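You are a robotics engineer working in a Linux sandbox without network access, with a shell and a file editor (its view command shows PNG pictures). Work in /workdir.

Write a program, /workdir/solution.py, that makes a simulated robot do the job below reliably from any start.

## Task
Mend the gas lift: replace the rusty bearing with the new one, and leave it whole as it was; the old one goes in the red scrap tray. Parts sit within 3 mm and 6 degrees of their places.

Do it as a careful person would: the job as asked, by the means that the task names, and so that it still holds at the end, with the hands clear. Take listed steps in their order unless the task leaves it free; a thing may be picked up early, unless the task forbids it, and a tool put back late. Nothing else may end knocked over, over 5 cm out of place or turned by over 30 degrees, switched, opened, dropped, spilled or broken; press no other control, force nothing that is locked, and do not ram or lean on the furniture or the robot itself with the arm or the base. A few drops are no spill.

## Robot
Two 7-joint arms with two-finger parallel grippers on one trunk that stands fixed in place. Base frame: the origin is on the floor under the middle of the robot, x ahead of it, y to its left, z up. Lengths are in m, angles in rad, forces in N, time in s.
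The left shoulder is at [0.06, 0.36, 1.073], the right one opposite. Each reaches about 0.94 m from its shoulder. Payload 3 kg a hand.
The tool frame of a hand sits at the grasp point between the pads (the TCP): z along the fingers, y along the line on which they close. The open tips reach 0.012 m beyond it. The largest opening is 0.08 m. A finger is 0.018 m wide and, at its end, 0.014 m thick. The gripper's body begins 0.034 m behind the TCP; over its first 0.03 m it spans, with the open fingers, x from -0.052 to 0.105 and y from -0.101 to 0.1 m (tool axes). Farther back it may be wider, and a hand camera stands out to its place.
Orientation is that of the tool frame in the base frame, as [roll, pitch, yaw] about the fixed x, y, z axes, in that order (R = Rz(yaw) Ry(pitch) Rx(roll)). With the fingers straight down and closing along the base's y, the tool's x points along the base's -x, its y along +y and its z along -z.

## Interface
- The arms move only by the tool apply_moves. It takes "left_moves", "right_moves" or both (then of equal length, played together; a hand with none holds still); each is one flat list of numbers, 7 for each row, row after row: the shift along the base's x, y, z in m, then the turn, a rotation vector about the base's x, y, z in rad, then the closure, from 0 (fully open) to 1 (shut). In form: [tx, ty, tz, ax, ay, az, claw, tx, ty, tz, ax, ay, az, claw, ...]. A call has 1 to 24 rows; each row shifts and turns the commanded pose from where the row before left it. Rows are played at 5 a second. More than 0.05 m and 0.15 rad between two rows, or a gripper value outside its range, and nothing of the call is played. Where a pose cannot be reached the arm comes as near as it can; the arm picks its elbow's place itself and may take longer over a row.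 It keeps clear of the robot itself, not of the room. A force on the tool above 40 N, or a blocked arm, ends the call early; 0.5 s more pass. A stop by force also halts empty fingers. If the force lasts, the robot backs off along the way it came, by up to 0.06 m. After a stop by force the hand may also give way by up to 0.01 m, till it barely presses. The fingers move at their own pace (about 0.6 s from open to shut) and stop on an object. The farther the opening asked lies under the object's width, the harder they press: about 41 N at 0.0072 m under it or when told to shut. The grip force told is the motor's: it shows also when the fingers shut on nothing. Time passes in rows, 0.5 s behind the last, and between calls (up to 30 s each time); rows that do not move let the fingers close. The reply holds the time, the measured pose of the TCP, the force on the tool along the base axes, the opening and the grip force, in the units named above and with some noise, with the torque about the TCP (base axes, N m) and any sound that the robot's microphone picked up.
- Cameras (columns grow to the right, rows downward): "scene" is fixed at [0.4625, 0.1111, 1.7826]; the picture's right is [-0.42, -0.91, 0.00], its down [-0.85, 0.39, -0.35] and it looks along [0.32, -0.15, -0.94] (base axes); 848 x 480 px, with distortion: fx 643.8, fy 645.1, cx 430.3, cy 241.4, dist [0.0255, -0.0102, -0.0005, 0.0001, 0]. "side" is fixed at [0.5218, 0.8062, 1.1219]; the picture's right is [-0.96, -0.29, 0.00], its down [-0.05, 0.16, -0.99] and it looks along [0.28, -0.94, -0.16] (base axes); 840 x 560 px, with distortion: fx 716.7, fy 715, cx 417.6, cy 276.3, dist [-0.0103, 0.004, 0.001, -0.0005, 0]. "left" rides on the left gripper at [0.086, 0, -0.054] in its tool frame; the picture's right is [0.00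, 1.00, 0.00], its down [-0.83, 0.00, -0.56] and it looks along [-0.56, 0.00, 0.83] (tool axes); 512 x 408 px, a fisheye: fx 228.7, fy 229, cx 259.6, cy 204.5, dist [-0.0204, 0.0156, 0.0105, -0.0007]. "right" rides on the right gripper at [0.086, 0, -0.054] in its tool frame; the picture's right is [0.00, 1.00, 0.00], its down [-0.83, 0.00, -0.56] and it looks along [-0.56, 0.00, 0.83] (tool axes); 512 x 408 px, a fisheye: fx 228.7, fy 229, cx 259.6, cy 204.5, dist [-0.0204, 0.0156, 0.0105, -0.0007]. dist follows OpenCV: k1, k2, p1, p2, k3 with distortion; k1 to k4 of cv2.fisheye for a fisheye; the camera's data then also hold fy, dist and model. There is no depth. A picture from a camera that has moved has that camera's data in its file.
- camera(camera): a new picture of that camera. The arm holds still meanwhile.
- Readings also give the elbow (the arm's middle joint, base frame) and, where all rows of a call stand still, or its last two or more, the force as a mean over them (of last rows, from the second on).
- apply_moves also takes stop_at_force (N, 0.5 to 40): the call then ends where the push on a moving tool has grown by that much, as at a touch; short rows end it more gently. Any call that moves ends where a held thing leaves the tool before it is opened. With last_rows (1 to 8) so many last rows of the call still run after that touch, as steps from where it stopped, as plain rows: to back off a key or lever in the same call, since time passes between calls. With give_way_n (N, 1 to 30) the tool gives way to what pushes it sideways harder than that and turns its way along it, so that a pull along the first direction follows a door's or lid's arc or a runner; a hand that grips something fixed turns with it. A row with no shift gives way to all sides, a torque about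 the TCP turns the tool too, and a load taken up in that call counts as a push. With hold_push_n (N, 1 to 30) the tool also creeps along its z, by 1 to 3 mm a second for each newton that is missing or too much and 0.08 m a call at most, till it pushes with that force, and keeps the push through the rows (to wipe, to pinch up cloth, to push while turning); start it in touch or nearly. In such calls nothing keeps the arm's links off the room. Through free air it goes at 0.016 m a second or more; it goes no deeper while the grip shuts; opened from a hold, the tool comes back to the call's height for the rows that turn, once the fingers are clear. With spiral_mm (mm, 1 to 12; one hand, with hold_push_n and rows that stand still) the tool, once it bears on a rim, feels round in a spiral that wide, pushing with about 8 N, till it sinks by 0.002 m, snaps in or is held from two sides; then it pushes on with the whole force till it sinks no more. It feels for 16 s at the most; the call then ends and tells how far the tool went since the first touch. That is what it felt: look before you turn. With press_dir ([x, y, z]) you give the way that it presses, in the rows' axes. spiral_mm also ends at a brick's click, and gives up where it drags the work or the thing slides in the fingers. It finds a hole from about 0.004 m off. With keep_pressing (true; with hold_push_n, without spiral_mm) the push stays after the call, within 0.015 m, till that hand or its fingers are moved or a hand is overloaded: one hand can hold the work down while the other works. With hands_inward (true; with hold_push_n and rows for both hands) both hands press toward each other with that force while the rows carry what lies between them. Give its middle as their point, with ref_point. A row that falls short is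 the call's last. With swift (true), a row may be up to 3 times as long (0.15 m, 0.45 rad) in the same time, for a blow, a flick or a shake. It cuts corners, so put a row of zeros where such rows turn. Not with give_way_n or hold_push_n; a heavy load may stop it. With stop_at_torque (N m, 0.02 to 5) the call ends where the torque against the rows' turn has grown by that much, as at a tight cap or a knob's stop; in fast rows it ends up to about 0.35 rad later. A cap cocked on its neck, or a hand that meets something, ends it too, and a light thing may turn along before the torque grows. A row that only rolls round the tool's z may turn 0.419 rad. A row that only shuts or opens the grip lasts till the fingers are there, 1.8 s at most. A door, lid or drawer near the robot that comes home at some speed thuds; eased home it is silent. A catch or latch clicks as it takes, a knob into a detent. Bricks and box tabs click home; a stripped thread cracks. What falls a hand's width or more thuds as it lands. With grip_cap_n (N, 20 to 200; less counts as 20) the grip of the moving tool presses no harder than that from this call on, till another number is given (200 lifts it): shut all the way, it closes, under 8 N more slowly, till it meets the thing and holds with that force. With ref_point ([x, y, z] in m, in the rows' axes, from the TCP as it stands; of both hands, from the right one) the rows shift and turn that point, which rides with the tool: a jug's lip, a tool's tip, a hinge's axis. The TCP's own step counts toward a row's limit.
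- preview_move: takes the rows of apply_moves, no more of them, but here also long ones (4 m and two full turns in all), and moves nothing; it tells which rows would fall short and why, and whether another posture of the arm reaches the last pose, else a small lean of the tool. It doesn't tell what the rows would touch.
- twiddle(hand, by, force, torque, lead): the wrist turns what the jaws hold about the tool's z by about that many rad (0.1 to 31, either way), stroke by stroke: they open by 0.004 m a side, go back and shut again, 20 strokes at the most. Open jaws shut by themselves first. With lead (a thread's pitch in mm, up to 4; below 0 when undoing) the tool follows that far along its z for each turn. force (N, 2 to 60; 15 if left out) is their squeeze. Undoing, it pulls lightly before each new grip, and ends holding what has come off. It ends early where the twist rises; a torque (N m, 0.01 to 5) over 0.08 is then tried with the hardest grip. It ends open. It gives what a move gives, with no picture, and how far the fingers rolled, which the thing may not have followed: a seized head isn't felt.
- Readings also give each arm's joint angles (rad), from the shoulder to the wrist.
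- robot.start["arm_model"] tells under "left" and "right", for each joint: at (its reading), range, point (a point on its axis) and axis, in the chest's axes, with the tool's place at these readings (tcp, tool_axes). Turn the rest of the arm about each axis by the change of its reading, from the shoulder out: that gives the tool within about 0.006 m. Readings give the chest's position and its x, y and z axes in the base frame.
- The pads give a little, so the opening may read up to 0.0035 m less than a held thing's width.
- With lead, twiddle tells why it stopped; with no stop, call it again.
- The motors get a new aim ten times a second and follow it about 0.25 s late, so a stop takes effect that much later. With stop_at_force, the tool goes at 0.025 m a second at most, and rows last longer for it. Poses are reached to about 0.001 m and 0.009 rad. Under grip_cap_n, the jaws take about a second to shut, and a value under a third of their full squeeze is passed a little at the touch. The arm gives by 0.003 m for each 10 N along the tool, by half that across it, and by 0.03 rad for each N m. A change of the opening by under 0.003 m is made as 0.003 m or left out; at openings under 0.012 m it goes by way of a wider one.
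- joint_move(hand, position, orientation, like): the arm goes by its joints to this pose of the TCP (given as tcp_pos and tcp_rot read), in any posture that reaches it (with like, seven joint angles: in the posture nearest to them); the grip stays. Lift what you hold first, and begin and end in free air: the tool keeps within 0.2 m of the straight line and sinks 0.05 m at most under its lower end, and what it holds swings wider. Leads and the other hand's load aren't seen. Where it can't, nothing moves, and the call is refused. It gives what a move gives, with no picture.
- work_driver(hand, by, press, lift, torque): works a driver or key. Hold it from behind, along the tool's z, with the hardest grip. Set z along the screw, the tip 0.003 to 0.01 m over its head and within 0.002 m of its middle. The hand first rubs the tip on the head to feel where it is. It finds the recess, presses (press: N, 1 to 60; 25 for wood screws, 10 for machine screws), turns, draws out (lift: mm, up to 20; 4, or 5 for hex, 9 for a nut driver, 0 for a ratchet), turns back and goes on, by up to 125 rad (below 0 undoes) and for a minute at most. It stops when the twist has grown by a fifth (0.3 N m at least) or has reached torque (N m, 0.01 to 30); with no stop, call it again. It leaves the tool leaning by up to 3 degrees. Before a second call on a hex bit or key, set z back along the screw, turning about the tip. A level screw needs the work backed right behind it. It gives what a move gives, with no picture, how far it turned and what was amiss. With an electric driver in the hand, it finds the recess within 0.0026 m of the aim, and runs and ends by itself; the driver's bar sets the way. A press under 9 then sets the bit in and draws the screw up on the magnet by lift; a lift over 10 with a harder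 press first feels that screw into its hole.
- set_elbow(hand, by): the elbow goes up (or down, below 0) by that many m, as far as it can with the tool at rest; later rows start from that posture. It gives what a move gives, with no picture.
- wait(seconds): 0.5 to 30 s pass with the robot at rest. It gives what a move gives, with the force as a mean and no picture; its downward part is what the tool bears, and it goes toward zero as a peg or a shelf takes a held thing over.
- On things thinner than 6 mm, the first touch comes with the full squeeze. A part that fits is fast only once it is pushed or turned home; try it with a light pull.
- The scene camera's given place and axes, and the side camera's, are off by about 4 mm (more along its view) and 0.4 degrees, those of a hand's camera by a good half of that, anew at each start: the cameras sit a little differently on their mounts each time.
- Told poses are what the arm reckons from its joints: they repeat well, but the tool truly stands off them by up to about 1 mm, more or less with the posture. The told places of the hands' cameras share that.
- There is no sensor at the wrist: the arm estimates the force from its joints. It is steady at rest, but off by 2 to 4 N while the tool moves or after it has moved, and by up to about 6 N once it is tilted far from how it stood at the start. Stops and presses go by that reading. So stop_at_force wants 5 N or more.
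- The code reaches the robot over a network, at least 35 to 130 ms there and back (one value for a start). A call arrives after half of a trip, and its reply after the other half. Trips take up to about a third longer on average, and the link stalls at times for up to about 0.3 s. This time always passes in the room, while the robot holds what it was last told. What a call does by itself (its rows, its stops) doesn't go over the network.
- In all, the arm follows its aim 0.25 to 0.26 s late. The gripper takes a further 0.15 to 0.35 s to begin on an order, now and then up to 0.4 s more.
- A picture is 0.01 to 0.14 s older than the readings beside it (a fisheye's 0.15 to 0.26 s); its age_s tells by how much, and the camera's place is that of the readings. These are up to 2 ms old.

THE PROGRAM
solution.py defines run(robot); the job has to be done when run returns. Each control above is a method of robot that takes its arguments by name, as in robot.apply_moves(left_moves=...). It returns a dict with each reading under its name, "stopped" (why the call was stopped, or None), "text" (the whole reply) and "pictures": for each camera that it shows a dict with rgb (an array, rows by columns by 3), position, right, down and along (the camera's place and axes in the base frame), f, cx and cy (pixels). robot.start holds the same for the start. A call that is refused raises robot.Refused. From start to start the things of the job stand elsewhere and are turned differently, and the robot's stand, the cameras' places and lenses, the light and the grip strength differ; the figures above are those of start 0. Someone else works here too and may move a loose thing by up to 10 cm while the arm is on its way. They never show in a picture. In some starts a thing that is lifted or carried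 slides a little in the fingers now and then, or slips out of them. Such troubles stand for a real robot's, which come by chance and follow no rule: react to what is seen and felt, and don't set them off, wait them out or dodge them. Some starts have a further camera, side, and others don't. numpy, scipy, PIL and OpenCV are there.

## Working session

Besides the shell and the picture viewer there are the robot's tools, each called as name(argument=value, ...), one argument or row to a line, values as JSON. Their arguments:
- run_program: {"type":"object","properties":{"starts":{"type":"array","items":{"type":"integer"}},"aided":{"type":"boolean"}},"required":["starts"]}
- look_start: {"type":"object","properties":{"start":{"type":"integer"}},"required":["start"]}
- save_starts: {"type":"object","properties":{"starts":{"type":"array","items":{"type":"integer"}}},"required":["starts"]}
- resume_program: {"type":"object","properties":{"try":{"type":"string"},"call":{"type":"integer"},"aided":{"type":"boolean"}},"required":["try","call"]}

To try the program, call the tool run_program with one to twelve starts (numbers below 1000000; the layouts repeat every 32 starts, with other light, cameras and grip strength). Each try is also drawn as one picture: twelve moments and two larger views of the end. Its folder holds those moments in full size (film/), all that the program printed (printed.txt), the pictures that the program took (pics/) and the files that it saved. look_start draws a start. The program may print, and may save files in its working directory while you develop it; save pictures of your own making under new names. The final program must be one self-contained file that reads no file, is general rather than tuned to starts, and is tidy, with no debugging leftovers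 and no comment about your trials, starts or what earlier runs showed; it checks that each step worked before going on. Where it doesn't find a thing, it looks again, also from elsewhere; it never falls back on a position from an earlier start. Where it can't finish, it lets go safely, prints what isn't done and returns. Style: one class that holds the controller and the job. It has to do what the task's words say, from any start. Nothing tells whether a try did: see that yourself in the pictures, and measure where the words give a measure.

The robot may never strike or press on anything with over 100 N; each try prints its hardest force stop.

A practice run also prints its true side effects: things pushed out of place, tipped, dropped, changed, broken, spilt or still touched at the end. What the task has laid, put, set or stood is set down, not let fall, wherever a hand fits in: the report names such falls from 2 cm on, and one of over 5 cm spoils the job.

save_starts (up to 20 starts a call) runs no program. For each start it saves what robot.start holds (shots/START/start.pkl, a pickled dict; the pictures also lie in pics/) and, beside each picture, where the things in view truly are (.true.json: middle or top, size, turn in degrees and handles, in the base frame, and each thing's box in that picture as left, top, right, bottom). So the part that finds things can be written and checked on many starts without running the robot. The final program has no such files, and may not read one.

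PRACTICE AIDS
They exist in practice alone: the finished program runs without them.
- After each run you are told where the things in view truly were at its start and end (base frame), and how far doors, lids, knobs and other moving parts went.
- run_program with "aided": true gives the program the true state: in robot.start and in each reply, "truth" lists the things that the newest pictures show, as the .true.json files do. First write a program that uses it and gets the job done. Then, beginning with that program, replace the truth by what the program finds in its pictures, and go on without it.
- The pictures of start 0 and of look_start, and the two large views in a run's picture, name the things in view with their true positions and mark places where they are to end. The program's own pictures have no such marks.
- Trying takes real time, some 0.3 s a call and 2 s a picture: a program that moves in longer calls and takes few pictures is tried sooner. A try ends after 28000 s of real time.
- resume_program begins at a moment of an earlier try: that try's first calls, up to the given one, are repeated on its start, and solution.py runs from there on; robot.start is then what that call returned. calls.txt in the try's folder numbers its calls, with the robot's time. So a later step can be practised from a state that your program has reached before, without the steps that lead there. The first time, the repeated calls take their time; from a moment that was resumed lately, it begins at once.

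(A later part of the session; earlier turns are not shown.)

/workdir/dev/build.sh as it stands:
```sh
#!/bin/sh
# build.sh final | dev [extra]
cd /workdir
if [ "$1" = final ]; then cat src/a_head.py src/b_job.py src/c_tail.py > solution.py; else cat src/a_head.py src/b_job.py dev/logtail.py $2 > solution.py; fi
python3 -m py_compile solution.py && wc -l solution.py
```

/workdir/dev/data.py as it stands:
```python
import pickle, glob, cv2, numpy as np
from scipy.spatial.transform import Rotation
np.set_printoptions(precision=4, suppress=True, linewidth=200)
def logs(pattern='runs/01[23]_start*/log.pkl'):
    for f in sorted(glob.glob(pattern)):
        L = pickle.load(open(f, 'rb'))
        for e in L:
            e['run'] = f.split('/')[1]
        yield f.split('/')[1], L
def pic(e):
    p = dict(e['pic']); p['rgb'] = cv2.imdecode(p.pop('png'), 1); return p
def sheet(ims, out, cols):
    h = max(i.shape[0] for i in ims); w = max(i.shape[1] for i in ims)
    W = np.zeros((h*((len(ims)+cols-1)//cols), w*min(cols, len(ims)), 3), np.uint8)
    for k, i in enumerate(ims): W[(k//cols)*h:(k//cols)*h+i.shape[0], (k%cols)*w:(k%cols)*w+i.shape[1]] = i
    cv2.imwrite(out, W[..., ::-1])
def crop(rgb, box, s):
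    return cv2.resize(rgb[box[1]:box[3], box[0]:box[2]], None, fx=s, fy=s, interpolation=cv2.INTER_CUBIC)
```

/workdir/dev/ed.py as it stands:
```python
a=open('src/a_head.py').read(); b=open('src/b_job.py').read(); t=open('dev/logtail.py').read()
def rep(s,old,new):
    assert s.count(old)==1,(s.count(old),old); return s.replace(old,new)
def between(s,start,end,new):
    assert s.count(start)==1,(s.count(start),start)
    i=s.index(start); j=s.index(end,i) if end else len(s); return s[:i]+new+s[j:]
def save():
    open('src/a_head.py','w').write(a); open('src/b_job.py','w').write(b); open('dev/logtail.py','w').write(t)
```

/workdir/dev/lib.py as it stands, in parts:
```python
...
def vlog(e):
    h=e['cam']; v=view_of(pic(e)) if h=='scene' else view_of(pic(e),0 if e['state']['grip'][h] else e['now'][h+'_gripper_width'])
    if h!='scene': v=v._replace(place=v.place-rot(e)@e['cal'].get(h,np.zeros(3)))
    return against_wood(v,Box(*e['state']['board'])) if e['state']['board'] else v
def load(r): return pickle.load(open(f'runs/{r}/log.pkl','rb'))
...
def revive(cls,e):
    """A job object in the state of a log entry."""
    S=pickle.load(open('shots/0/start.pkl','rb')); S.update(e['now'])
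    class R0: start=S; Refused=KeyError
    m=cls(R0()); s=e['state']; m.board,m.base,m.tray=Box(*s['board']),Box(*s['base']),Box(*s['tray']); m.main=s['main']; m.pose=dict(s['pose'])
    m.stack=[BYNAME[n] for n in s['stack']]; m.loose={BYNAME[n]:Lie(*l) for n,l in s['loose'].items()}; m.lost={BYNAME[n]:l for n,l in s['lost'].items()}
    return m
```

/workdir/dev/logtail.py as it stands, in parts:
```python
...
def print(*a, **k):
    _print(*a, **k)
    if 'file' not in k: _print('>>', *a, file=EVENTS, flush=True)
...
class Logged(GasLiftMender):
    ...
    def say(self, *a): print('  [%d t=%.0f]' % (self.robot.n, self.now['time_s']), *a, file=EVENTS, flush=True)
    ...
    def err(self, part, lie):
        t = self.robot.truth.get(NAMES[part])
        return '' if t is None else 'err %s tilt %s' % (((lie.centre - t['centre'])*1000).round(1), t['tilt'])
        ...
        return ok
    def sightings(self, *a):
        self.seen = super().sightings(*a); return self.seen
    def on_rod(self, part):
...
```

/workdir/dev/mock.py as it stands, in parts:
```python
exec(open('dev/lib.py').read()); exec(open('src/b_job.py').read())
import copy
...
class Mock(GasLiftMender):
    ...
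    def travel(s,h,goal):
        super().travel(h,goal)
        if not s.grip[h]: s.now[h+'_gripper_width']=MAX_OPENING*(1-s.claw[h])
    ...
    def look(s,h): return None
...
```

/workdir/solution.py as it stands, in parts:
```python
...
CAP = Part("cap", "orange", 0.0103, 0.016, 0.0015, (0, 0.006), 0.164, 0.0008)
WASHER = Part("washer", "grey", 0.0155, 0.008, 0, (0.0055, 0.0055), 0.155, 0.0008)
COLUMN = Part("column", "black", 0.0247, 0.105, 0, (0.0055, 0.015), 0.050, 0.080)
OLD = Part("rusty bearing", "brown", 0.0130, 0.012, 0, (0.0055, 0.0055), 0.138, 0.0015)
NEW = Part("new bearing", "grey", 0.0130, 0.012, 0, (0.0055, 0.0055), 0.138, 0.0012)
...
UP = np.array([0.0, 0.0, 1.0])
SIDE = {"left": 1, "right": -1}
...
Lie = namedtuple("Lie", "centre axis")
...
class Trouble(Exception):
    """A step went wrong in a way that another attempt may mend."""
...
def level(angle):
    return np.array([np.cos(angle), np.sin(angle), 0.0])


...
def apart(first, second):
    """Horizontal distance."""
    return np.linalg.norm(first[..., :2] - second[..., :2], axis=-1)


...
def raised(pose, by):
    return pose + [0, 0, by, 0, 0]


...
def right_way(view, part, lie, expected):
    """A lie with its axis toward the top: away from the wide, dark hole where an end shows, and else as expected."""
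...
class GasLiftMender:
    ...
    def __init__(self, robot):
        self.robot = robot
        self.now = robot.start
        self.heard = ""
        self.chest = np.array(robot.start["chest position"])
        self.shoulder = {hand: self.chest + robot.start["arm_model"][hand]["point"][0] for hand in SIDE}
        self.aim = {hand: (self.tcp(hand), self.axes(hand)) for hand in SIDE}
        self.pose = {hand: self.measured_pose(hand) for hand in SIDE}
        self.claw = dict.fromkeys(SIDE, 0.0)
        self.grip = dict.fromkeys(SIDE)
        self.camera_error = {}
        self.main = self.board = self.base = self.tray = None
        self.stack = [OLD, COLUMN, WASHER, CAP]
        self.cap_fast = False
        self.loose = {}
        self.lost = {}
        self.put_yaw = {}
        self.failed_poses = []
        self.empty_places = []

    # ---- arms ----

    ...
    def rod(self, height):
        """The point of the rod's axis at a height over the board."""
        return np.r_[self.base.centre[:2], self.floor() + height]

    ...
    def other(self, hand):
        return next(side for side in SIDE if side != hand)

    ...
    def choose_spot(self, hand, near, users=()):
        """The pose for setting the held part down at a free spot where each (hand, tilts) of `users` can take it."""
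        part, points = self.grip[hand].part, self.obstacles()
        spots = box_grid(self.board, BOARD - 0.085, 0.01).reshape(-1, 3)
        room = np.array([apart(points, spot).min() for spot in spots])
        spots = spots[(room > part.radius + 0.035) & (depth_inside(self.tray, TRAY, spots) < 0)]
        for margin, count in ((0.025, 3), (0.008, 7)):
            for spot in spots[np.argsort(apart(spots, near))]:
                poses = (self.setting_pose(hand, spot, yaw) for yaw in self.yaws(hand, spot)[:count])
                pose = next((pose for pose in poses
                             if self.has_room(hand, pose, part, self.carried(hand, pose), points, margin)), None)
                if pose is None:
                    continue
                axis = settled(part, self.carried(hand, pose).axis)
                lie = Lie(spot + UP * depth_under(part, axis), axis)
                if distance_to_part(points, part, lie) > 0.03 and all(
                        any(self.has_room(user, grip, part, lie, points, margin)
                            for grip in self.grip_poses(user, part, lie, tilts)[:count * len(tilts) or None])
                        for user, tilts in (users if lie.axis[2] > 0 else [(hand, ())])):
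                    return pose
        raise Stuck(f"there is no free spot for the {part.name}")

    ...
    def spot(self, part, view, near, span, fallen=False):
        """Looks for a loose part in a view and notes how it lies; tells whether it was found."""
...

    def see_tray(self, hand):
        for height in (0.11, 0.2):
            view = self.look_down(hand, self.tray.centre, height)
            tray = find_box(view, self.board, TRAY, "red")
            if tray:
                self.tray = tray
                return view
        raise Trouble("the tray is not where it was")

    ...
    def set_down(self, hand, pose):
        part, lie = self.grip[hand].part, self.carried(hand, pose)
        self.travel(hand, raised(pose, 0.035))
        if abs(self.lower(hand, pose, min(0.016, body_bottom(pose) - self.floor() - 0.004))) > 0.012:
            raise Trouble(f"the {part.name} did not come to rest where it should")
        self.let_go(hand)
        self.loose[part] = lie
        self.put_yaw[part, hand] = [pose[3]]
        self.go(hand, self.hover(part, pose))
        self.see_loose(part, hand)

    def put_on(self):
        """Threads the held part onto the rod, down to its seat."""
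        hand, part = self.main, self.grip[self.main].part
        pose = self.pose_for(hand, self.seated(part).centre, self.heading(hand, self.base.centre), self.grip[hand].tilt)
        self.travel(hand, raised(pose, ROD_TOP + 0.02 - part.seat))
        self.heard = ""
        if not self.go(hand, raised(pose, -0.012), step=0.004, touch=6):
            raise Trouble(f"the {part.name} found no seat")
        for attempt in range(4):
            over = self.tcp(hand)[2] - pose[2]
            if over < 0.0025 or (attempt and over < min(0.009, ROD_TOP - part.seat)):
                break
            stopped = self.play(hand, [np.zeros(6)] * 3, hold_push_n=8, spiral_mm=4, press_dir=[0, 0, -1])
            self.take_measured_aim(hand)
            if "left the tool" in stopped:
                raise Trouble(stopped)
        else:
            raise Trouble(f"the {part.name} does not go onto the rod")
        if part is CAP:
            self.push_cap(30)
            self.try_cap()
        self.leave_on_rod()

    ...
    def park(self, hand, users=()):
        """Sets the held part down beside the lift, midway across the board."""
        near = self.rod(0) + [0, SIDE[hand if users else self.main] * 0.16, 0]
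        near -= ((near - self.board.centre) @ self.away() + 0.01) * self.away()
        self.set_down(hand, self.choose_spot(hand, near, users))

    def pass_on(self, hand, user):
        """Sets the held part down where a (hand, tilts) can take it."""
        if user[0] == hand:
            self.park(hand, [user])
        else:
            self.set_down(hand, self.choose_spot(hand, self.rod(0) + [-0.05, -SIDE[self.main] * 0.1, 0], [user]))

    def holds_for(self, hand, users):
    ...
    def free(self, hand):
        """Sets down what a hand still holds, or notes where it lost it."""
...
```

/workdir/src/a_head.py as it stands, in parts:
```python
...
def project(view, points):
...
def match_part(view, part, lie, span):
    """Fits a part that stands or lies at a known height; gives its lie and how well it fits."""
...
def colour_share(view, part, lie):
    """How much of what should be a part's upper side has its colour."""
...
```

View /workdir/runs/032_start2021/film.png

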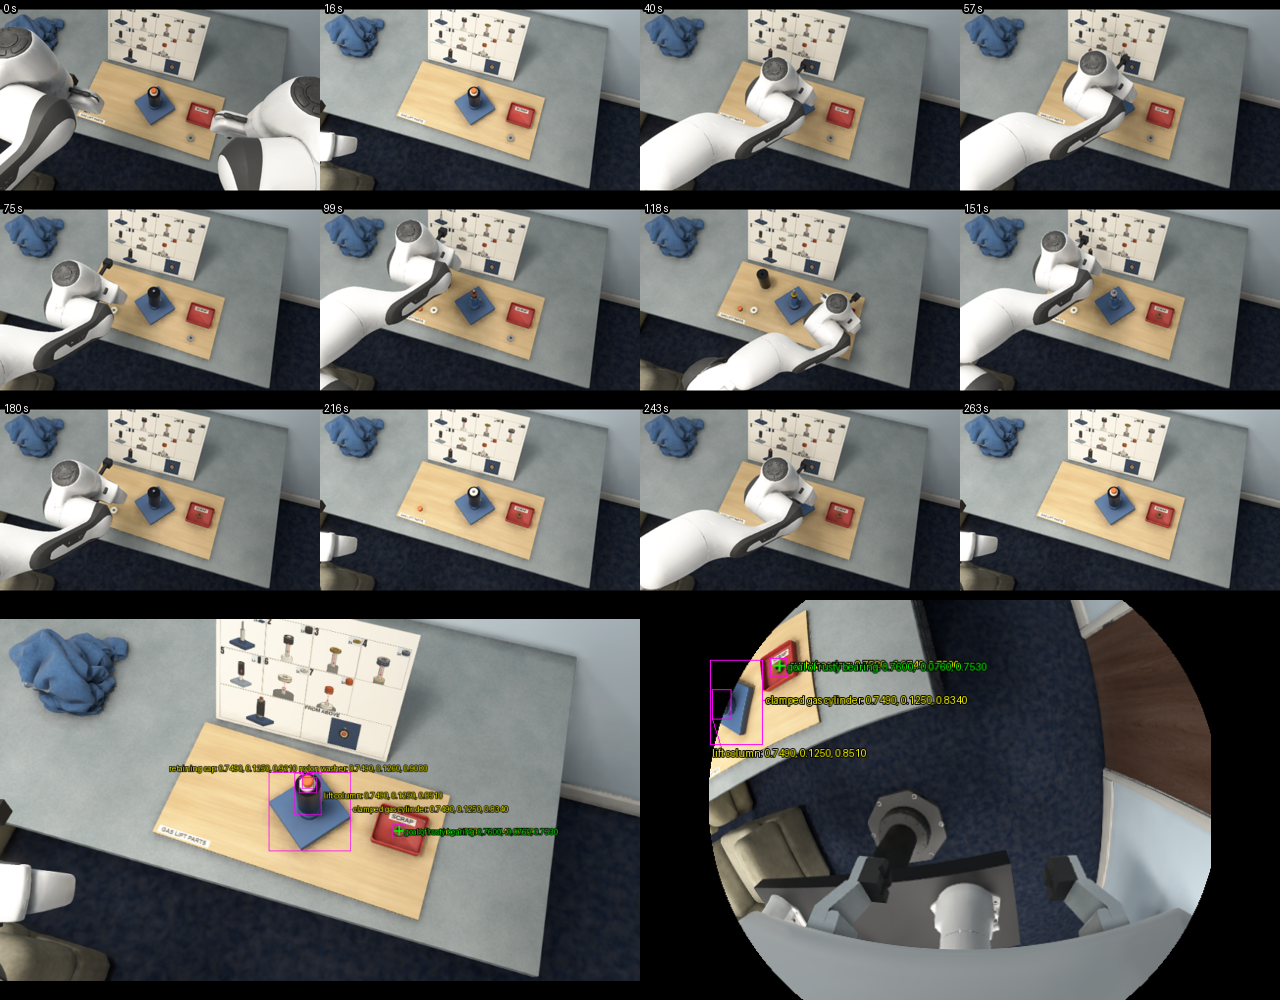

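```bash
cd /workdir && ls runs/032_start2021 runs/032_start2021/pics | tr '\n' ' ' | cut -c1-1500; echo; ls runs/032_start2027/pics | grep png | tr '\n' ' '; echo; sed -n 28,50p runs/032_start2021/calls.txt | cut -c1-140
```

```text
runs/032_start2021: calls.txt film film.png pics printed.txt solution.py  runs/032_start2021/pics: 000_left.json 000_left.png 000_right.json 000_right.png 000_scene.json 000_scene.png 000_side.json 000_side.png 010_scene.json 010_scene.png 016_left.json 016_left.png 020_left.json 020_left.png 032_left.json 032_left.png 049_left.json 049_left.png 067_left.json 067_left.png 086_left.json 086_left.png 101_left.json 101_left.png 110_left.json 110_left.png 116_left.json 116_left.png 121_left.json 121_left.png 137_left.json 137_left.png 143_left.json 143_left.png 160_left.json 160_left.png 166_left.json 166_left.png 181_left.json 181_left.png 187_left.json 187_left.png 193_left.json 193_left.png 197_scene.json 197_scene.png 199_scene.json 199_scene.png 204_left.json 204_left.png 209_left.json 209_left.png 237_left.json 237_left.png 241_scene.json 241_scene.png 

000_left.png 000_right.png 000_scene.png 000_side.png 010_scene.png 016_left.png 020_left.png 032_left.png 049_left.png 067_left.png 086_left.png 101_left.png 110_left.png 116_left.png 124_right.png 130_right.png 144_right.png 152_left.png 168_left.png 173_left.png 192_left.png 197_left.png 212_left.png 217_left.png 223_left.png 227_scene.png 229_scene.png 234_left.png 239_left.png 264_left.png 268_scene.png 
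28 34.3 s preview_move
29 35.0 s apply_moves
30 35.8 s apply_moves
31 38.6 s apply_moves
32 40.0 s apply_moves
33 42.7 s apply_moves
34 42.9 s preview_move
35 44.6 s apply_moves
36 46.4 s apply_moves
37 49.3 s apply_moves
38 50.6 s apply_moves
39 51.6 s apply_moves
40 52.7 s wait
41 52.8 s camera
42 52.9 s preview_move
43 54.5 s apply_moves
44 56.2 s apply_moves
45 57.0 s apply_moves
46 59.8 s apply_moves
47 61.2 s apply_moves
48 62.8 s apply_moves
49 62.9 s preview_move
50 64.9 s apply_moves
```

```bash
cd /workdir && python3 - <<'EOF'
import cv2,numpy as np
rows=[]
for r,ns in (('032_start2021',('067','187','204','209')),('032_start2027',('067','217','234','239'))):
    rows.append(np.hstack([cv2.resize(cv2.imread(f'runs/{r}/pics/{n}_left.png')[20:340,60:460],(400,320)) for n in ns]))
cv2.imwrite('v/capmiss.png',np.vstack(rows))
EOF
```

```text
(no output)
```

View /workdir/v/capmiss.png

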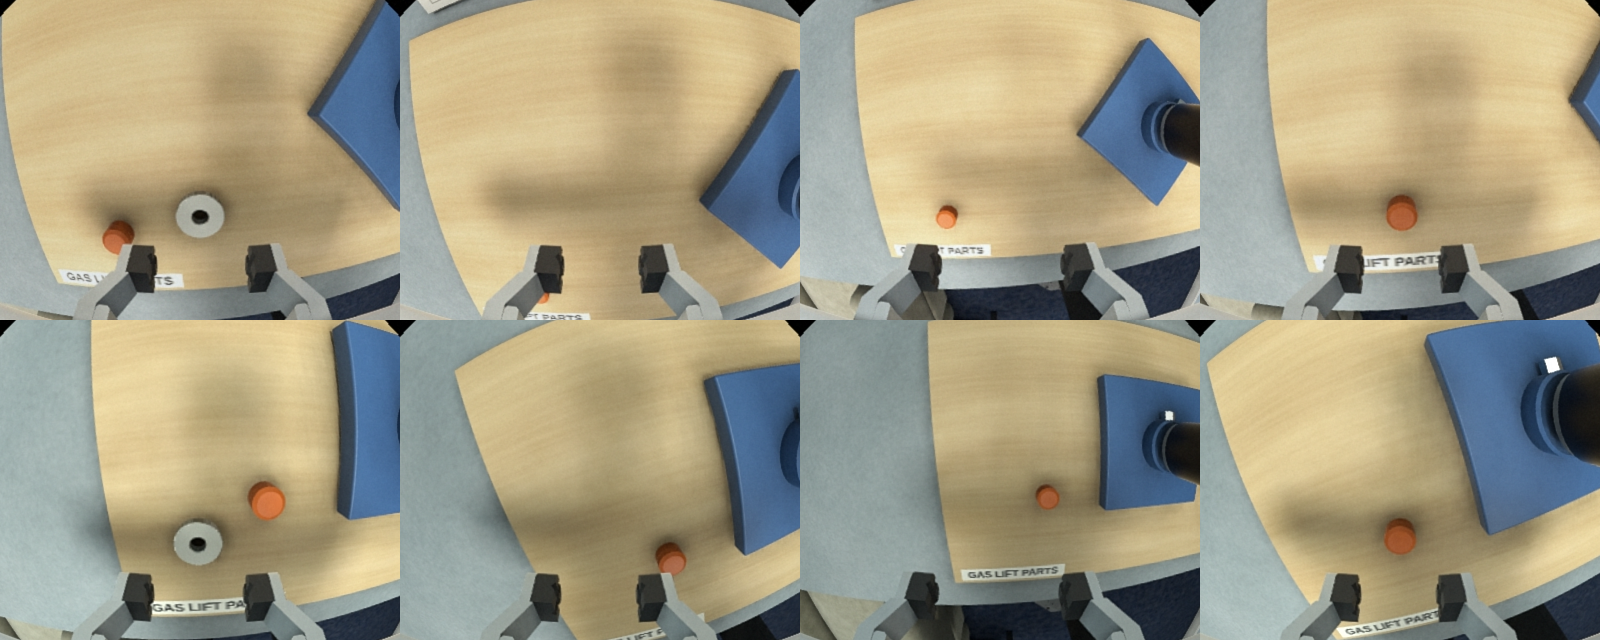

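```bash
cd /workdir && cp solution.py dev/final_v1.py && python3 - <<'EOF'
exec(open('dev/ed.py').read())
b=rep(b,'''        self.empty_places = []
''','''        self.empty_places = []
        self.blocked_spots = []
''')
b=rep(b,'''        room = np.array([apart(points, spot).min() for spot in spots])
''','''        taken = np.vstack([points, *self.blocked_spots])
        room = np.array([apart(taken, spot).min() for spot in spots])
''')
b=rep(b,'''    def see_tray(self, hand):
''','''    def see_intruders(self, hand, place):
        """Looks for loose parts that have been moved close to a place; tells whether there are any."""
        view, moved = self.look(hand), False
        for part, last in self.loose.items():
            if apart(last.centre, place) < 0.18:
                for lie, sureness in self.sightings(part, view, place, 0.08, last.axis[2] < 0.99)[:1]:
                    if sureness > 0 and apart(lie.centre, last.centre) > 0.015:
                        self.loose[part], moved = right_way(view, part, lie, last.axis), True
        return moved

    def see_tray(self, hand):
''')
b=rep(b,'''            raise Trouble(f"the {part.name} did not come to rest where it should")
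''','''            self.blocked_spots.append(lie.centre)
            raise Trouble(f"the {part.name} did not come to rest where it should")
''')
b=rep(b,'''    def put_on(self):
''','''    def lay_aside(self, hand, near, users):
        """Sets the held part down at a spot that a last look from above shows to be free."""
        for _ in range(3):
            pose = self.choose_spot(hand, near, users)
            self.travel(hand, raised(pose, 0.1))
            if not self.see_intruders(hand, pose[:3]):
                self.set_down(hand, pose)
                return
        raise Trouble("the parts on the board do not stay at their places")

    def put_on(self):
''')
b=rep(b,'''        self.set_down(hand, self.choose_spot(hand, near, users))
''','''        self.lay_aside(hand, near, users)
''')
b=rep(b,'''            self.set_down(hand, self.choose_spot(hand, self.rod(0) + [-0.05, -SIDE[self.main] * 0.1, 0], [user]))
''','''            self.lay_aside(hand, self.rod(0) + [-0.05, -SIDE[self.main] * 0.1, 0], [user])
''')
t=rep(t,'''    def sightings(self, *a):
''','''    def see_intruders(self, hand, place):
        self.all_seen = []; r = super().see_intruders(hand, place)
        self.say('intruders', r, [(n, [round(float(s), 2) for l, s in q[:2]]) for n, q in self.all_seen], [(p.name, self.err(p, l)) for p, l in self.loose.items()] if r else ''); self.all_seen = []; return r
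    all_seen = []
    def sightings(self, *a):
''')
t=rep(t,'''self.seen = super().sightings(*a); return self.seen''','''self.seen = super().sightings(*a); self.all_seen = self.all_seen[-5:] + [(a[0].name, self.seen)]; return self.seen''')
save()
EOF
cat > dev/forget.py <<'EOF'

class Forgetter(Logged):
    """Dev only: believes a parked part to be elsewhere, as if it had been moved onto the next spot."""
    def __init__(self, robot):
        super().__init__(robot)
        self.rng = np.random.default_rng(int(robot.start['pictures']['scene']['rgb'][::40, ::40].sum()))
        self.todo = [(WASHER, CAP), (COLUMN, [WASHER, CAP][self.rng.integers(2)]), (OLD, NEW)]
    def lay_aside(self, hand, near, users):
        part = self.grip[hand].part
        for pair in [p for p in self.todo if p[0] is part]:
            self.todo.remove(pair); other = pair[1]; true = self.loose[other]
            self.loose[other] = Lie(true.centre + 0.095 * level(self.rng.uniform(-.6, .6) + (0 if true.centre[0] < self.board.centre[0] else np.pi)), UP)
            near = true.centre + self.rng.uniform(-.015, .015, 3) * [1, 1, 0]
            print('FORGOT', other.name, 'true', true.centre.round(3), 'spot', self.choose_spot(hand, near, users)[:2].round(3))
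        super().lay_aside(hand, near, users)
    def see_intruders(self, hand, place):
        return False if BLIND else super().see_intruders(hand, place)
Job = Forgetter
EOF
(cat dev/forget.py; echo "BLIND = False") > /tmp/f.py; dev/build.sh dev /tmp/f.py; sed -n 1,45p dev/mock.py | cut -c1-220 | grep -n "def " 
```

```text
1506 solution.py
3:def layouts():
19:    def __init__(s,S): s.start=copy.deepcopy(S)
20:    def preview_move(s,**k): return {'text':''}
22:    def __init__(s,lay):
24:    def survey(s):
27:    def go(s,h,goal,step=0,touch=None):
30:    def lower(s,h,pose,beyond): s.go(h,pose); return 0
31:    def pause(s,t): pass
32:    def straighten(s,h): pass
33:    def set_opening(s,h,w): s.ask_opening(h,w); s.now[h+'_gripper_width']=w if w else s.w
34:    def travel(s,h,goal):
37:    def shut_on(s,h,p,l):
39:    def see_loose(s,p,h):
43:    def look(s,h): return None
44:    def miss(s,p,r): return Stuck(r)
45:    def see_tray(s,h): s.look_down(h,s.tray.centre,.11)
```

run_program(
  starts=[3,9,14,20,25],
  aided=true,
)

```text
start 3: the program ran to its end; ended at 345 s after 266 calls; force stops 0; side effects: none; picture: runs/033_start3/film.png
truly, at the start (base frame, m): clamped gas cylinder middle [0.764, 0.148, 0.834], turned -65.0 degrees; new bearing middle [0.715, -0.048, 0.755], turned -108.0 degrees; lift column middle [0.764, 0.148, 0.851], turned -65.0 degrees; nylon washer middle [0.764, 0.148, 0.908], turned -65.0 degrees; retaining cap middle [0.764, 0.148, 0.921], turned -65.0 degrees; red scrap tray top [0.786, -0.12, 0.753], turned -92.0 degrees
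truly, at the end (base frame, m): clamped gas cylinder middle [0.764, 0.148, 0.834], turned -65.0 degrees; new bearing middle [0.765, 0.148, 0.893], turned -91.0 degrees; lift column middle [0.764, 0.148, 0.851], turned -63.0 degrees; nylon washer middle [0.765, 0.148, 0.908], turned -55.0 degrees; retaining cap middle [0.764, 0.148, 0.921], turned -65.0 degrees; rusty bearing middle [0.786, -0.121, 0.759], turned -90.0 degrees; red scrap tray top [0.787, -0.12, 0.753], turned -92.0 degrees
FORGOT cap true [0.767 0.311 0.757] spot [0.767 0.321]
FORGOT cap true [0.767 0.311 0.757] spot [0.777 0.301]
Trying again: the column did not come to rest where it should
FORGOT new bearing true [ 0.715 -0.051  0.755] spot [ 0.692 -0.043]
The gas lift is mended, and the rusty bearing is in the tray.
END 344.6 cpu 5

start 9: the program ran to its end; ended at 333 s after 271 calls; force stops 0; side effects: none; picture: runs/033_start9/film.png
truly, at the start (base frame, m): clamped gas cylinder middle [0.757, 0.144, 0.834], turned -104.0 degrees; new bearing middle [0.655, -0.164, 0.755], turned -59.0 degrees; lift column middle [0.757, 0.144, 0.851], turned -104.0 degrees; nylon washer middle [0.757, 0.144, 0.908], turned -104.0 degrees; retaining cap middle [0.757, 0.144, 0.921], turned -104.0 degrees; red scrap tray top [0.767, -0.147, 0.753], turned -91.0 degrees
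truly, at the end (base frame, m): clamped gas cylinder middle [0.757, 0.144, 0.834], turned -104.0 degrees; new bearing middle [0.757, 0.144, 0.893], turned -34.0 degrees; lift column middle [0.758, 0.143, 0.851], turned -104.0 degrees; nylon washer middle [0.758, 0.143, 0.908], turned -104.0 degrees; retaining cap middle [0.757, 0.144, 0.921], turned -103.0 degrees; rusty bearing middle [0.767, -0.148, 0.759], turned -130.0 degrees; red scrap tray top [0.768, -0.147, 0.753], turned -91.0 degrees
FORGOT cap true [0.745 0.309 0.757] spot [0.744 0.298]
FORGOT cap true [0.745 0.309 0.757] spot [0.765 0.308]
Trying again: the column did not come to rest where it should
FORGOT new bearing true [ 0.654 -0.162  0.755] spot [ 0.638 -0.164]
The gas lift is mended, and the rusty bearing is in the tray.
END 333.3 cpu 6

start 14: the program ran to its end; ended at 315 s after 245 calls; force stops 0; side effects: none; picture: runs/033_start14/film.png
truly, at the start (base frame, m): clamped gas cylinder middle [0.704, -0.011, 0.834], turned -62.0 degrees; new bearing middle [0.659, -0.165, 0.755], turned -177.0 degrees; lift column middle [0.704, -0.011, 0.851], turned -62.0 degrees; nylon washer middle [0.704, -0.011, 0.908], turned -62.0 degrees; retaining cap middle [0.704, -0.011, 0.921], turned -62.0 degrees; red scrap tray top [0.735, -0.217, 0.753], turned -92.0 degrees
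truly, at the end (base frame, m): clamped gas cylinder middle [0.704, -0.011, 0.834], turned -62.0 degrees; new bearing middle [0.704, -0.011, 0.893], turned -166.0 degrees; lift column middle [0.705, -0.012, 0.851], turned -61.0 degrees; nylon washer middle [0.704, -0.012, 0.908], turned -62.0 degrees; retaining cap middle [0.704, -0.011, 0.921], turned -62.0 degrees; rusty bearing middle [0.732, -0.218, 0.759], turned -64.0 degrees; red scrap tray top [0.736, -0.217, 0.753], turned -92.0 degrees
FORGOT cap true [0.72  0.147 0.758] spot [0.71  0.157]
FORGOT washer true [0.681 0.198 0.754] spot [0.67  0.199]
FORGOT new bearing true [ 0.662 -0.166  0.756] spot [ 0.623 -0.176]
The gas lift is mended, and the rusty bearing is in the tray.
END 314.6 cpu 5

start 20: the program ran to its end; ended at 521 s after 384 calls; force stops 0; side effects: none; picture: runs/033_start20/film.png
truly, at the start (base frame, m): clamped gas cylinder middle [0.792, 0.041, 0.834], turned -94.0 degrees; new bearing middle [0.785, -0.07, 0.755], turned -180.0 degrees; lift column middle [0.792, 0.041, 0.851], turned -94.0 degrees; nylon washer middle [0.792, 0.041, 0.908], turned -94.0 degrees; retaining cap middle [0.792, 0.041, 0.921], turned -94.0 degrees; red scrap tray top [0.764, -0.158, 0.753], turned -92.0 degrees; scrap tray middle [0.764, -0.158, 0.76], turned -92.0 degrees
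truly, at the end (base frame, m): clamped gas cylinder middle [0.792, 0.041, 0.834], turned -94.0 degrees; new bearing middle [0.792, 0.04, 0.893], turned -94.0 degrees; lift column middle [0.792, 0.041, 0.851], turned -99.0 degrees; nylon washer middle [0.791, 0.041, 0.908], turned -94.0 degrees; retaining cap middle [0.792, 0.041, 0.921], turned -94.0 degrees; rusty bearing middle [0.763, -0.159, 0.759], turned -120.0 degrees; red scrap tray top [0.764, -0.158, 0.753], turned -92.0 degrees
FORGOT cap true [0.77  0.198 0.757] spot [0.77 0.19]
FORGOT cap true [0.77  0.198 0.757] spot [0.79 0.19]
Trying again: the column did not come to rest where it should
FORGOT new bearing true [ 0.786 -0.072  0.755] spot [0.676 0.102]
Trying again: the right arm would fall short
Trying again: the right arm would fall short
The gas lift is mended, and the rusty bearing is in the tray.
END 520.7 cpu 13

start 25: the program ran to its end; ended at 336 s after 279 calls; force stops 0; side effects: none; picture: runs/033_start25/film.png
truly, at the start (base frame, m): clamped gas cylinder middle [0.761, 0.041, 0.834], turned -118.0 degrees; new bearing middle [0.696, -0.22, 0.755], turned 51.0 degrees; lift column middle [0.761, 0.041, 0.851], turned -118.0 degrees; nylon washer middle [0.761, 0.041, 0.908], turned -118.0 degrees; retaining cap middle [0.761, 0.041, 0.921], turned -118.0 degrees; red scrap tray top [0.763, -0.132, 0.753], turned -176.0 degrees
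truly, at the end (base frame, m): clamped gas cylinder middle [0.762, 0.04, 0.834], turned -118.0 degrees; new bearing middle [0.761, 0.04, 0.893], turned 56.0 degrees; lift column middle [0.762, 0.04, 0.851], turned -118.0 degrees; nylon washer middle [0.762, 0.04, 0.908], turned -116.0 degrees; retaining cap middle [0.762, 0.04, 0.921], turned -117.0 degrees; rusty bearing middle [0.764, -0.131, 0.759], turned -162.0 degrees; red scrap tray top [0.764, -0.131, 0.753], turned -176.0 degrees
FORGOT cap true [0.725 0.198 0.756] spot [0.725 0.198]
FORGOT washer true [0.664 0.197 0.752] spot [0.654 0.186]
FORGOT new bearing true [ 0.702 -0.22   0.754] spot [ 0.648 -0.221]
Trying again: stopped in row 3 (left hand): the held thing left the tool; the commanded pose is now the measured one
The gas lift is mended, and the rusty bearing is in the tray.
END 336.2 cpu 8
```

```bash
cd /workdir && for s in 3 9 14 25; do grep -h "intruders\|FORGOT\|Trying" runs/033_start$s/events.txt | cut -c1-150; echo; done; grep -n "FORGOT new" -A48 runs/033_start20/events.txt | cut -c1-215
```

```text
  [38 t=48] intruders False [] 
>> FORGOT cap true [0.767 0.311 0.757] spot [0.767 0.321]
  [57 t=72] intruders True [('cap', [0.27, -0.25])] [('new bearing', 'err [-0.  -3.   0.2] tilt 0'), ('cap', 'err [ 1.5 -0.2  0.2] tilt 0')]
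  [61 t=74] intruders False [('cap', [0.25])] 
>> FORGOT cap true [0.767 0.311 0.757] spot [0.777 0.301]
  [80 t=102] intruders False [('cap', [-0.22]), ('washer', [-0.12, -0.33])] 
>> Trying again: the column did not come to rest where it should
  [90 t=112] intruders True [('cap', [0.17]), ('washer', [0.3, -0.19])] [('new bearing', 'err [-0.  -3.   0.2] tilt 0'), ('cap', 'err [ 0.7 -0.1  0.2]
  [94 t=114] intruders False [('cap', [0.18]), ('washer', [0.3, -0.15])] 
>> FORGOT new bearing true [ 0.715 -0.051  0.755] spot [ 0.692 -0.043]
  [121 t=149] intruders True [('new bearing', [0.23])] [('new bearing', 'err [ 1.1 -0.   0.2] tilt 0'), ('cap', 'err [ 0.7 -0.1  0.2] tilt 0'), ('wash
  [125 t=151] intruders False [('new bearing', [0.28, -0.26])] 

  [38 t=46] intruders False [] 
>> FORGOT cap true [0.745 0.309 0.757] spot [0.744 0.298]
  [57 t=69] intruders True [('cap', [0.23, -0.32])] [('new bearing', 'err [-0.9  1.7 -0. ] tilt 0'), ('cap', 'err [ 1.5  0.4 -0. ] tilt 0')]
  [61 t=71] intruders False [('cap', [0.26])] 
>> FORGOT cap true [0.745 0.309 0.757] spot [0.765 0.308]
  [80 t=96] intruders False [('cap', []), ('washer', [-0.3, -0.3])] 
>> Trying again: the column did not come to rest where it should
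  [90 t=106] intruders False [('washer', [0.31, -0.17])] 
>> FORGOT new bearing true [ 0.654 -0.162  0.755] spot [ 0.638 -0.164]
  [124 t=146] intruders True [('new bearing', [0.25, -0.1])] [('new bearing', 'err [ 0.4 -1.1 -0. ] tilt 0'), ('washer', 'err [ 1.5  0.4 -0. ] tilt 0'
  [129 t=149] intruders False [('new bearing', [0.23, -0.31])] 

  [38 t=50] intruders False [] 
>> FORGOT cap true [0.72  0.147 0.758] spot [0.71  0.157]
  [57 t=73] intruders True [('cap', [0.26, -0.25])] [('new bearing', 'err [ 3.2 -1.5  0.6] tilt 0'), ('cap', 'err [ 1.1 -0.2  0.6] tilt 0')]
  [61 t=75] intruders False [('cap', [0.18])] 
>> FORGOT washer true [0.681 0.198 0.754] spot [0.67  0.199]
  [80 t=102] intruders True [('cap', [0.17]), ('washer', [0.34, -0.26])] [('new bearing', 'err [ 3.2 -1.5  0.6] tilt 0'), ('cap', 'err [ 1.1 -0.2  0.6
  [84 t=105] intruders False [('cap', [0.16, 0.13]), ('washer', [0.32, -0.26])] 
>> FORGOT new bearing true [ 0.662 -0.166  0.756] spot [ 0.623 -0.176]
  [103 t=130] intruders True [('new bearing', [0.27, -0.24])] [('new bearing', 'err [ 1.2 -0.6  0.6] tilt 0'), ('cap', 'err [ 1.1 -0.2  0.6] tilt 0'),
  [107 t=132] intruders False [('new bearing', [0.33, -0.15])] 

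  [38 t=47] intruders False [] 
>> FORGOT cap true [0.725 0.198 0.756] spot [0.725 0.198]
  [57 t=69] intruders True [('cap', [0.36, -0.23])] [('new bearing', 'err [ 5.6  0.4 -1. ] tilt 0'), ('cap', 'err [ 0.7  0.6 -1. ] tilt 0')]
  [61 t=71] intruders False [('cap', [0.32])] 
>> FORGOT washer true [0.664 0.197 0.752] spot [0.654 0.186]
  [80 t=96] intruders True [('cap', [0.28, 0.12]), ('washer', [0.31, -0.22])] [('new bearing', 'err [ 5.6  0.4 -1. ] tilt 0'), ('cap', 'err [ 0.7  0.6
  [84 t=99] intruders False [('cap', [0.32, -0.48]), ('washer', [0.31, -0.2])] 
>> FORGOT new bearing true [ 0.702 -0.22   0.754] spot [ 0.648 -0.221]
>> Trying again: stopped in row 3 (left hand): the held thing left the tool; the commanded pose is now the measured one
  [177 t=206] intruders False [('column', []), ('rusty bearing', [])] 

42:>> FORGOT new bearing true [ 0.786 -0.072  0.755] spot [0.676 0.102]
43-  [138 t=169] intruders False [('new bearing', [-0.07, -0.27]), ('cap', []), ('washer', [0.3, -0.26])] 
44-  [138 t=169] set_down left [0.6763 0.1019 0.7627] [-23.  15.]
45-  [141 t=173] lower 0.2 calls 1
46-  [145 t=177] spot rusty bearing 0.03 True [0.33] [0.6752 0.1013 0.7548] [0. 0. 1.] err [ 1.2 -0.7 -0.2] tilt 0
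47-  [152 t=188] cal right [-2.0139 -0.2718  0.5592]
48-  [157 t=194] spot rusty bearing 0.03 True [0.31] [0.6748 0.1019 0.7548] [0. 0. 1.] err [ 0.8 -0.1 -0.2] tilt 0
49-  [159 t=198] lower 0.9 calls 1
50-  [159 t=198] shut right rusty bearing [0.6748 0.1019 0.7642] [37. 15.]
51-  [167 t=207] tray right [ 0.7632 -0.1591  0.7676] [-0.8 -1.1 14.6]
52-  [167 t=207] set_down right [ 0.763  -0.1592  0.7692] [16. 15.]
53-  [171 t=212] lower 0.3 calls 1
54-  [175 t=216] spot rusty bearing 0.03 True [0.29] [ 0.7635 -0.1595  0.7588] [0. 0. 1.] err [ 0.5 -0.5 -0.2] tilt 0
55-  [180 t=219] tray right [ 0.7637 -0.1588  0.7677] [-0.3 -0.8 14.7]
56-  [187 t=232] spot new bearing 0.03 False []
57-  [187 t=232] spot new bearing 0.13 True [0.09, -0.21, -0.22] [ 0.7845 -0.0699  0.7548] [0. 0. 1.] err [-0.5  0.1 -0.2] tilt 0
58-   preview_move right hand would fall short: row 12 (row 12: the arm is stretched; short by 0.01 m and 0.017 rad; another posture of the arm reaches the last pose)
59->> Trying again: the right arm would fall short
60-  [191 t=240] FREE {'left': None, 'right': None} [0.4205 0.4382 1.0938] [ 0.4202 -0.4405  1.0926]
61-  [206 t=260] spot column 0.1 False [-0.21, -0.21, -0.28]
62-  [216 t=276] spot column 0.1 True [0.2, -0.07, -0.3] [0.7755 0.269  0.8013] [0. 0. 1.] err [0.5 0.  0.3] tilt 0
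63-   preview_move right hand would fall short: row 12 (row 12: the arm is stretched; short by 0.011 m and 0.017 rad; another posture of the arm reaches the last pose)
64->> Trying again: the right arm would fall short
65-  [220 t=282] FREE {'left': None, 'right': None} [0.4188 0.4379 1.0934] [ 0.4204 -0.4407  1.0926]
66-  [235 t=302] spot column 0.1 False [-0.18, -0.21]
67-  [246 t=319] spot column 0.1 False []
68-  [250 t=322] spot column 0.1 False []
69-  [261 t=340] spot column 0.1 True [0.24, -0.18, -0.21] [0.7753 0.2693 0.8013] [0. 0. 1.] err [0.3 0.3 0.3] tilt 0
70-  [268 t=354] spot new bearing 0.03 True [0.23] [ 0.786  -0.0742  0.7548] [0. 0. 1.] err [ 1.  -4.2 -0.2] tilt 0
71-  [270 t=361] lower -1.4 calls 1
72-  [270 t=361] shut right new bearing [ 0.786  -0.0742  0.763 ] [-84.  -7.]
73-  [278 t=371] intruders False [('rusty bearing', [])] 
74-  [278 t=371] set_down right [ 0.6859 -0.0568  0.7618] [-4. -7.]
75-  [281 t=376] lower -0.2 calls 1
76-  [285 t=379] spot new bearing 0.03 True [0.35] [ 0.6855 -0.058   0.7548] [0. 0. 1.] err [ 1.5 -1.  -0.2] tilt 0
77-  [285 t=379] joints [0.393, 0.771, 0.056, 1.478, 0.026, 0.997, -2.646]
78-  [292 t=392] spot new bearing 0.03 True [0.2] [ 0.6855 -0.0573  0.7548] [0. 0. 1.] err [ 1.5 -0.3 -0.2] tilt 0
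79-  [294 t=397] lower 1.0 calls 1
80-  [294 t=397] shut left new bearing [ 0.6855 -0.0573  0.7645] [-34.  22.]
81-  [296 t=399] put_on new bearing [-3.1 -0.  10.3]
82-  [301 t=413] left [0.7929 0.0397 0.9032] F [-1.8, 1.8, 3.0] [] SPIRAL it sank and bears again, or is held from two sides; the comm 
83-  [307 t=419] on_rod new bearing True calls 4
84-  [312 t=423] spot column 0.03 True [0.35] [0.7752 0.2687 0.8013] [0. 0. 1.] err [ 0.2 -0.3  0.3] tilt 0
85-  [314 t=428] lower 0.2 calls 1
86-  [314 t=428] shut left column [0.7752 0.2687 0.8427] [-7. 15.]
87-  [316 t=431] put_on column [-10.5  -0.   39.2]
88-  [322 t=446] left [0.7923 0.0403 0.8917] F [-0.6, 0.8, -2.2] [] SPIRAL it sank and bears again, or is held from two sides; the comm 
89-  [328 t=452] on_rod column True calls 4
90-  [333 t=456] spot washer 0.03 True [0.33] [0.7066 0.1889 0.7528] [0. 0. 1.] err [ 0.6 -0.1 -0.2] tilt 0
```

```bash
cd /workdir && python3 - <<'EOF'
exec(open('dev/lib.py').read())
exec(open('src/b_job.py').read())
L=load('033_start20'); ims=[]
for e in L:
    if 191<e['n']<262:
        v=vlog(e); c=np.array(e['truth']['lift column']['centre']); m=revive(GasLiftMender,e)
        s=m.sightings(COLUMN,v,c,0.05,False)
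        print(e['n'],e['cam'],e['by'][:3],list(e['state']['loose']),[(np.round((l.centre-c)*1000),round(q,2)) for l,q in s[:2]], 'direct %.2f'%match_part(v,COLUMN,Lie(c,UP),.008)[1], 'col %.2f'%colour_share(v,COLUMN,Lie(c,UP)), e['state']['pose']['left'].round(2))
        if e['n'] in (199,201,206,216,235,261) or (e['cam']=='scene' and len(ims)==0):
            p=project(v,c); s=2.2 if e['cam']=='scene' else .9; w=150/s
            A=np.array([[s,0,-(p[0]-w)*s],[0,s,-(p[1]-w)*s]]); im=cv2.warpAffine(pic(e)['rgb'],A,(300,300),flags=cv2.INTER_CUBIC)
            cv2.putText(im,'%d'%e['n'],(4,16),0,.55,(255,0,0),2); ims.append(im)
cv2.imwrite('v/col20.png',np.hstack(ims[:5])[...,::-1])
EOF
```

```text
196 left ['look_down', 'find_lift', 'take_stock'] ['new bearing', 'cap', 'washer', 'column', 'rusty bearing'] [(array([ 0., -2.,  0.]), np.float64(0.39))] direct 0.77 col 1.00 [ 0.73  0.06  1.03 -0.43  0.26]
199 scene ['wide_views', 'see_table', 'take_stock'] ['new bearing', 'cap', 'washer', 'column', 'rusty bearing'] [] direct 0.00 col 0.00 [0.42 0.44 1.09 0.22 0.26]
201 scene ['wide_views', 'search', 'see_table'] ['new bearing', 'cap', 'washer', 'rusty bearing'] [] direct 0.00 col 0.00 [0.42 0.44 1.09 0.22 0.26]
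206 left ['look_down', 'search', 'see_table'] ['new bearing', 'cap', 'washer', 'rusty bearing'] [(array([-2.,  3.,  0.]), np.float64(-0.25))] direct 0.38 col 0.25 [ 0.74  0.27  0.89 -0.13  0.26]
211 left ['wide_views', 'search', 'see_table'] ['new bearing', 'cap', 'washer', 'rusty bearing'] [(array([-1., -1.,  0.]), np.float64(0.36))] direct 0.72 col 1.00 [ 0.58  0.16  1.12 -0.37  0.51]
216 left ['look_down', 'search', 'see_table'] ['new bearing', 'cap', 'washer', 'rusty bearing'] [(array([1., 0., 0.]), np.float64(0.19))] direct 0.56 col 0.60 [ 0.77  0.31  0.89 -0.07  0.26]
225 left ['look_down', 'find_lift', 'take_stock'] ['new bearing', 'cap', 'washer', 'rusty bearing', 'column'] [(array([ 0., -2.,  0.]), np.float64(0.39))] direct 0.76 col 1.00 [ 0.73  0.06  1.03 -0.43  0.26]
228 scene ['wide_views', 'see_table', 'take_stock'] ['new bearing', 'cap', 'washer', 'rusty bearing', 'column'] [] direct 0.00 col 0.00 [0.42 0.44 1.09 0.22 0.26]
230 scene ['wide_views', 'search', 'see_table'] ['new bearing', 'cap', 'washer', 'rusty bearing'] [] direct 0.00 col 0.00 [0.42 0.44 1.09 0.22 0.26]
235 left ['look_down', 'search', 'see_table'] ['new bearing', 'cap', 'washer', 'rusty bearing'] [(array([-0.,  0.,  0.]), np.float64(-0.06))] direct 0.34 col 0.25 [ 0.74  0.27  0.89 -0.13  0.26]
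240 left ['wide_views', 'search', 'see_table'] ['new bearing', 'cap', 'washer', 'rusty bearing'] [(array([-1., -1.,  0.]), np.float64(0.38))] direct 0.74 col 1.00 [ 0.58  0.16  1.12 -0.37  0.51]
246 right ['look_down', 'search', 'see_table'] ['new bearing', 'cap', 'washer', 'rusty bearing'] [] direct 0.00 col 1.00 [0.42 0.44 1.09 0.22 0.26]
250 right ['look_down', 'search', 'see_table'] ['new bearing', 'cap', 'washer', 'rusty bearing'] [] direct 0.00 col 0.00 [0.42 0.44 1.09 0.22 0.26]
255 right ['wide_views', 'search', 'see_table'] ['new bearing', 'cap', 'washer', 'rusty bearing'] [(array([-0., -5.,  0.]), np.float64(0.35)), (array([-13., -46.,   0.]), np.float64(-0.22))] direct 0.71 col 0.93 [0.42 0.44 1.09 0.22 0.26]
261 left ['look_down', 'search', 'see_table'] ['new bearing', 'cap', 'washer', 'rusty bearing'] [(array([0., 0., 0.]), np.float64(0.24))] direct 0.62 col 1.00 [ 0.75  0.32  0.89 -0.05  0.26]
```

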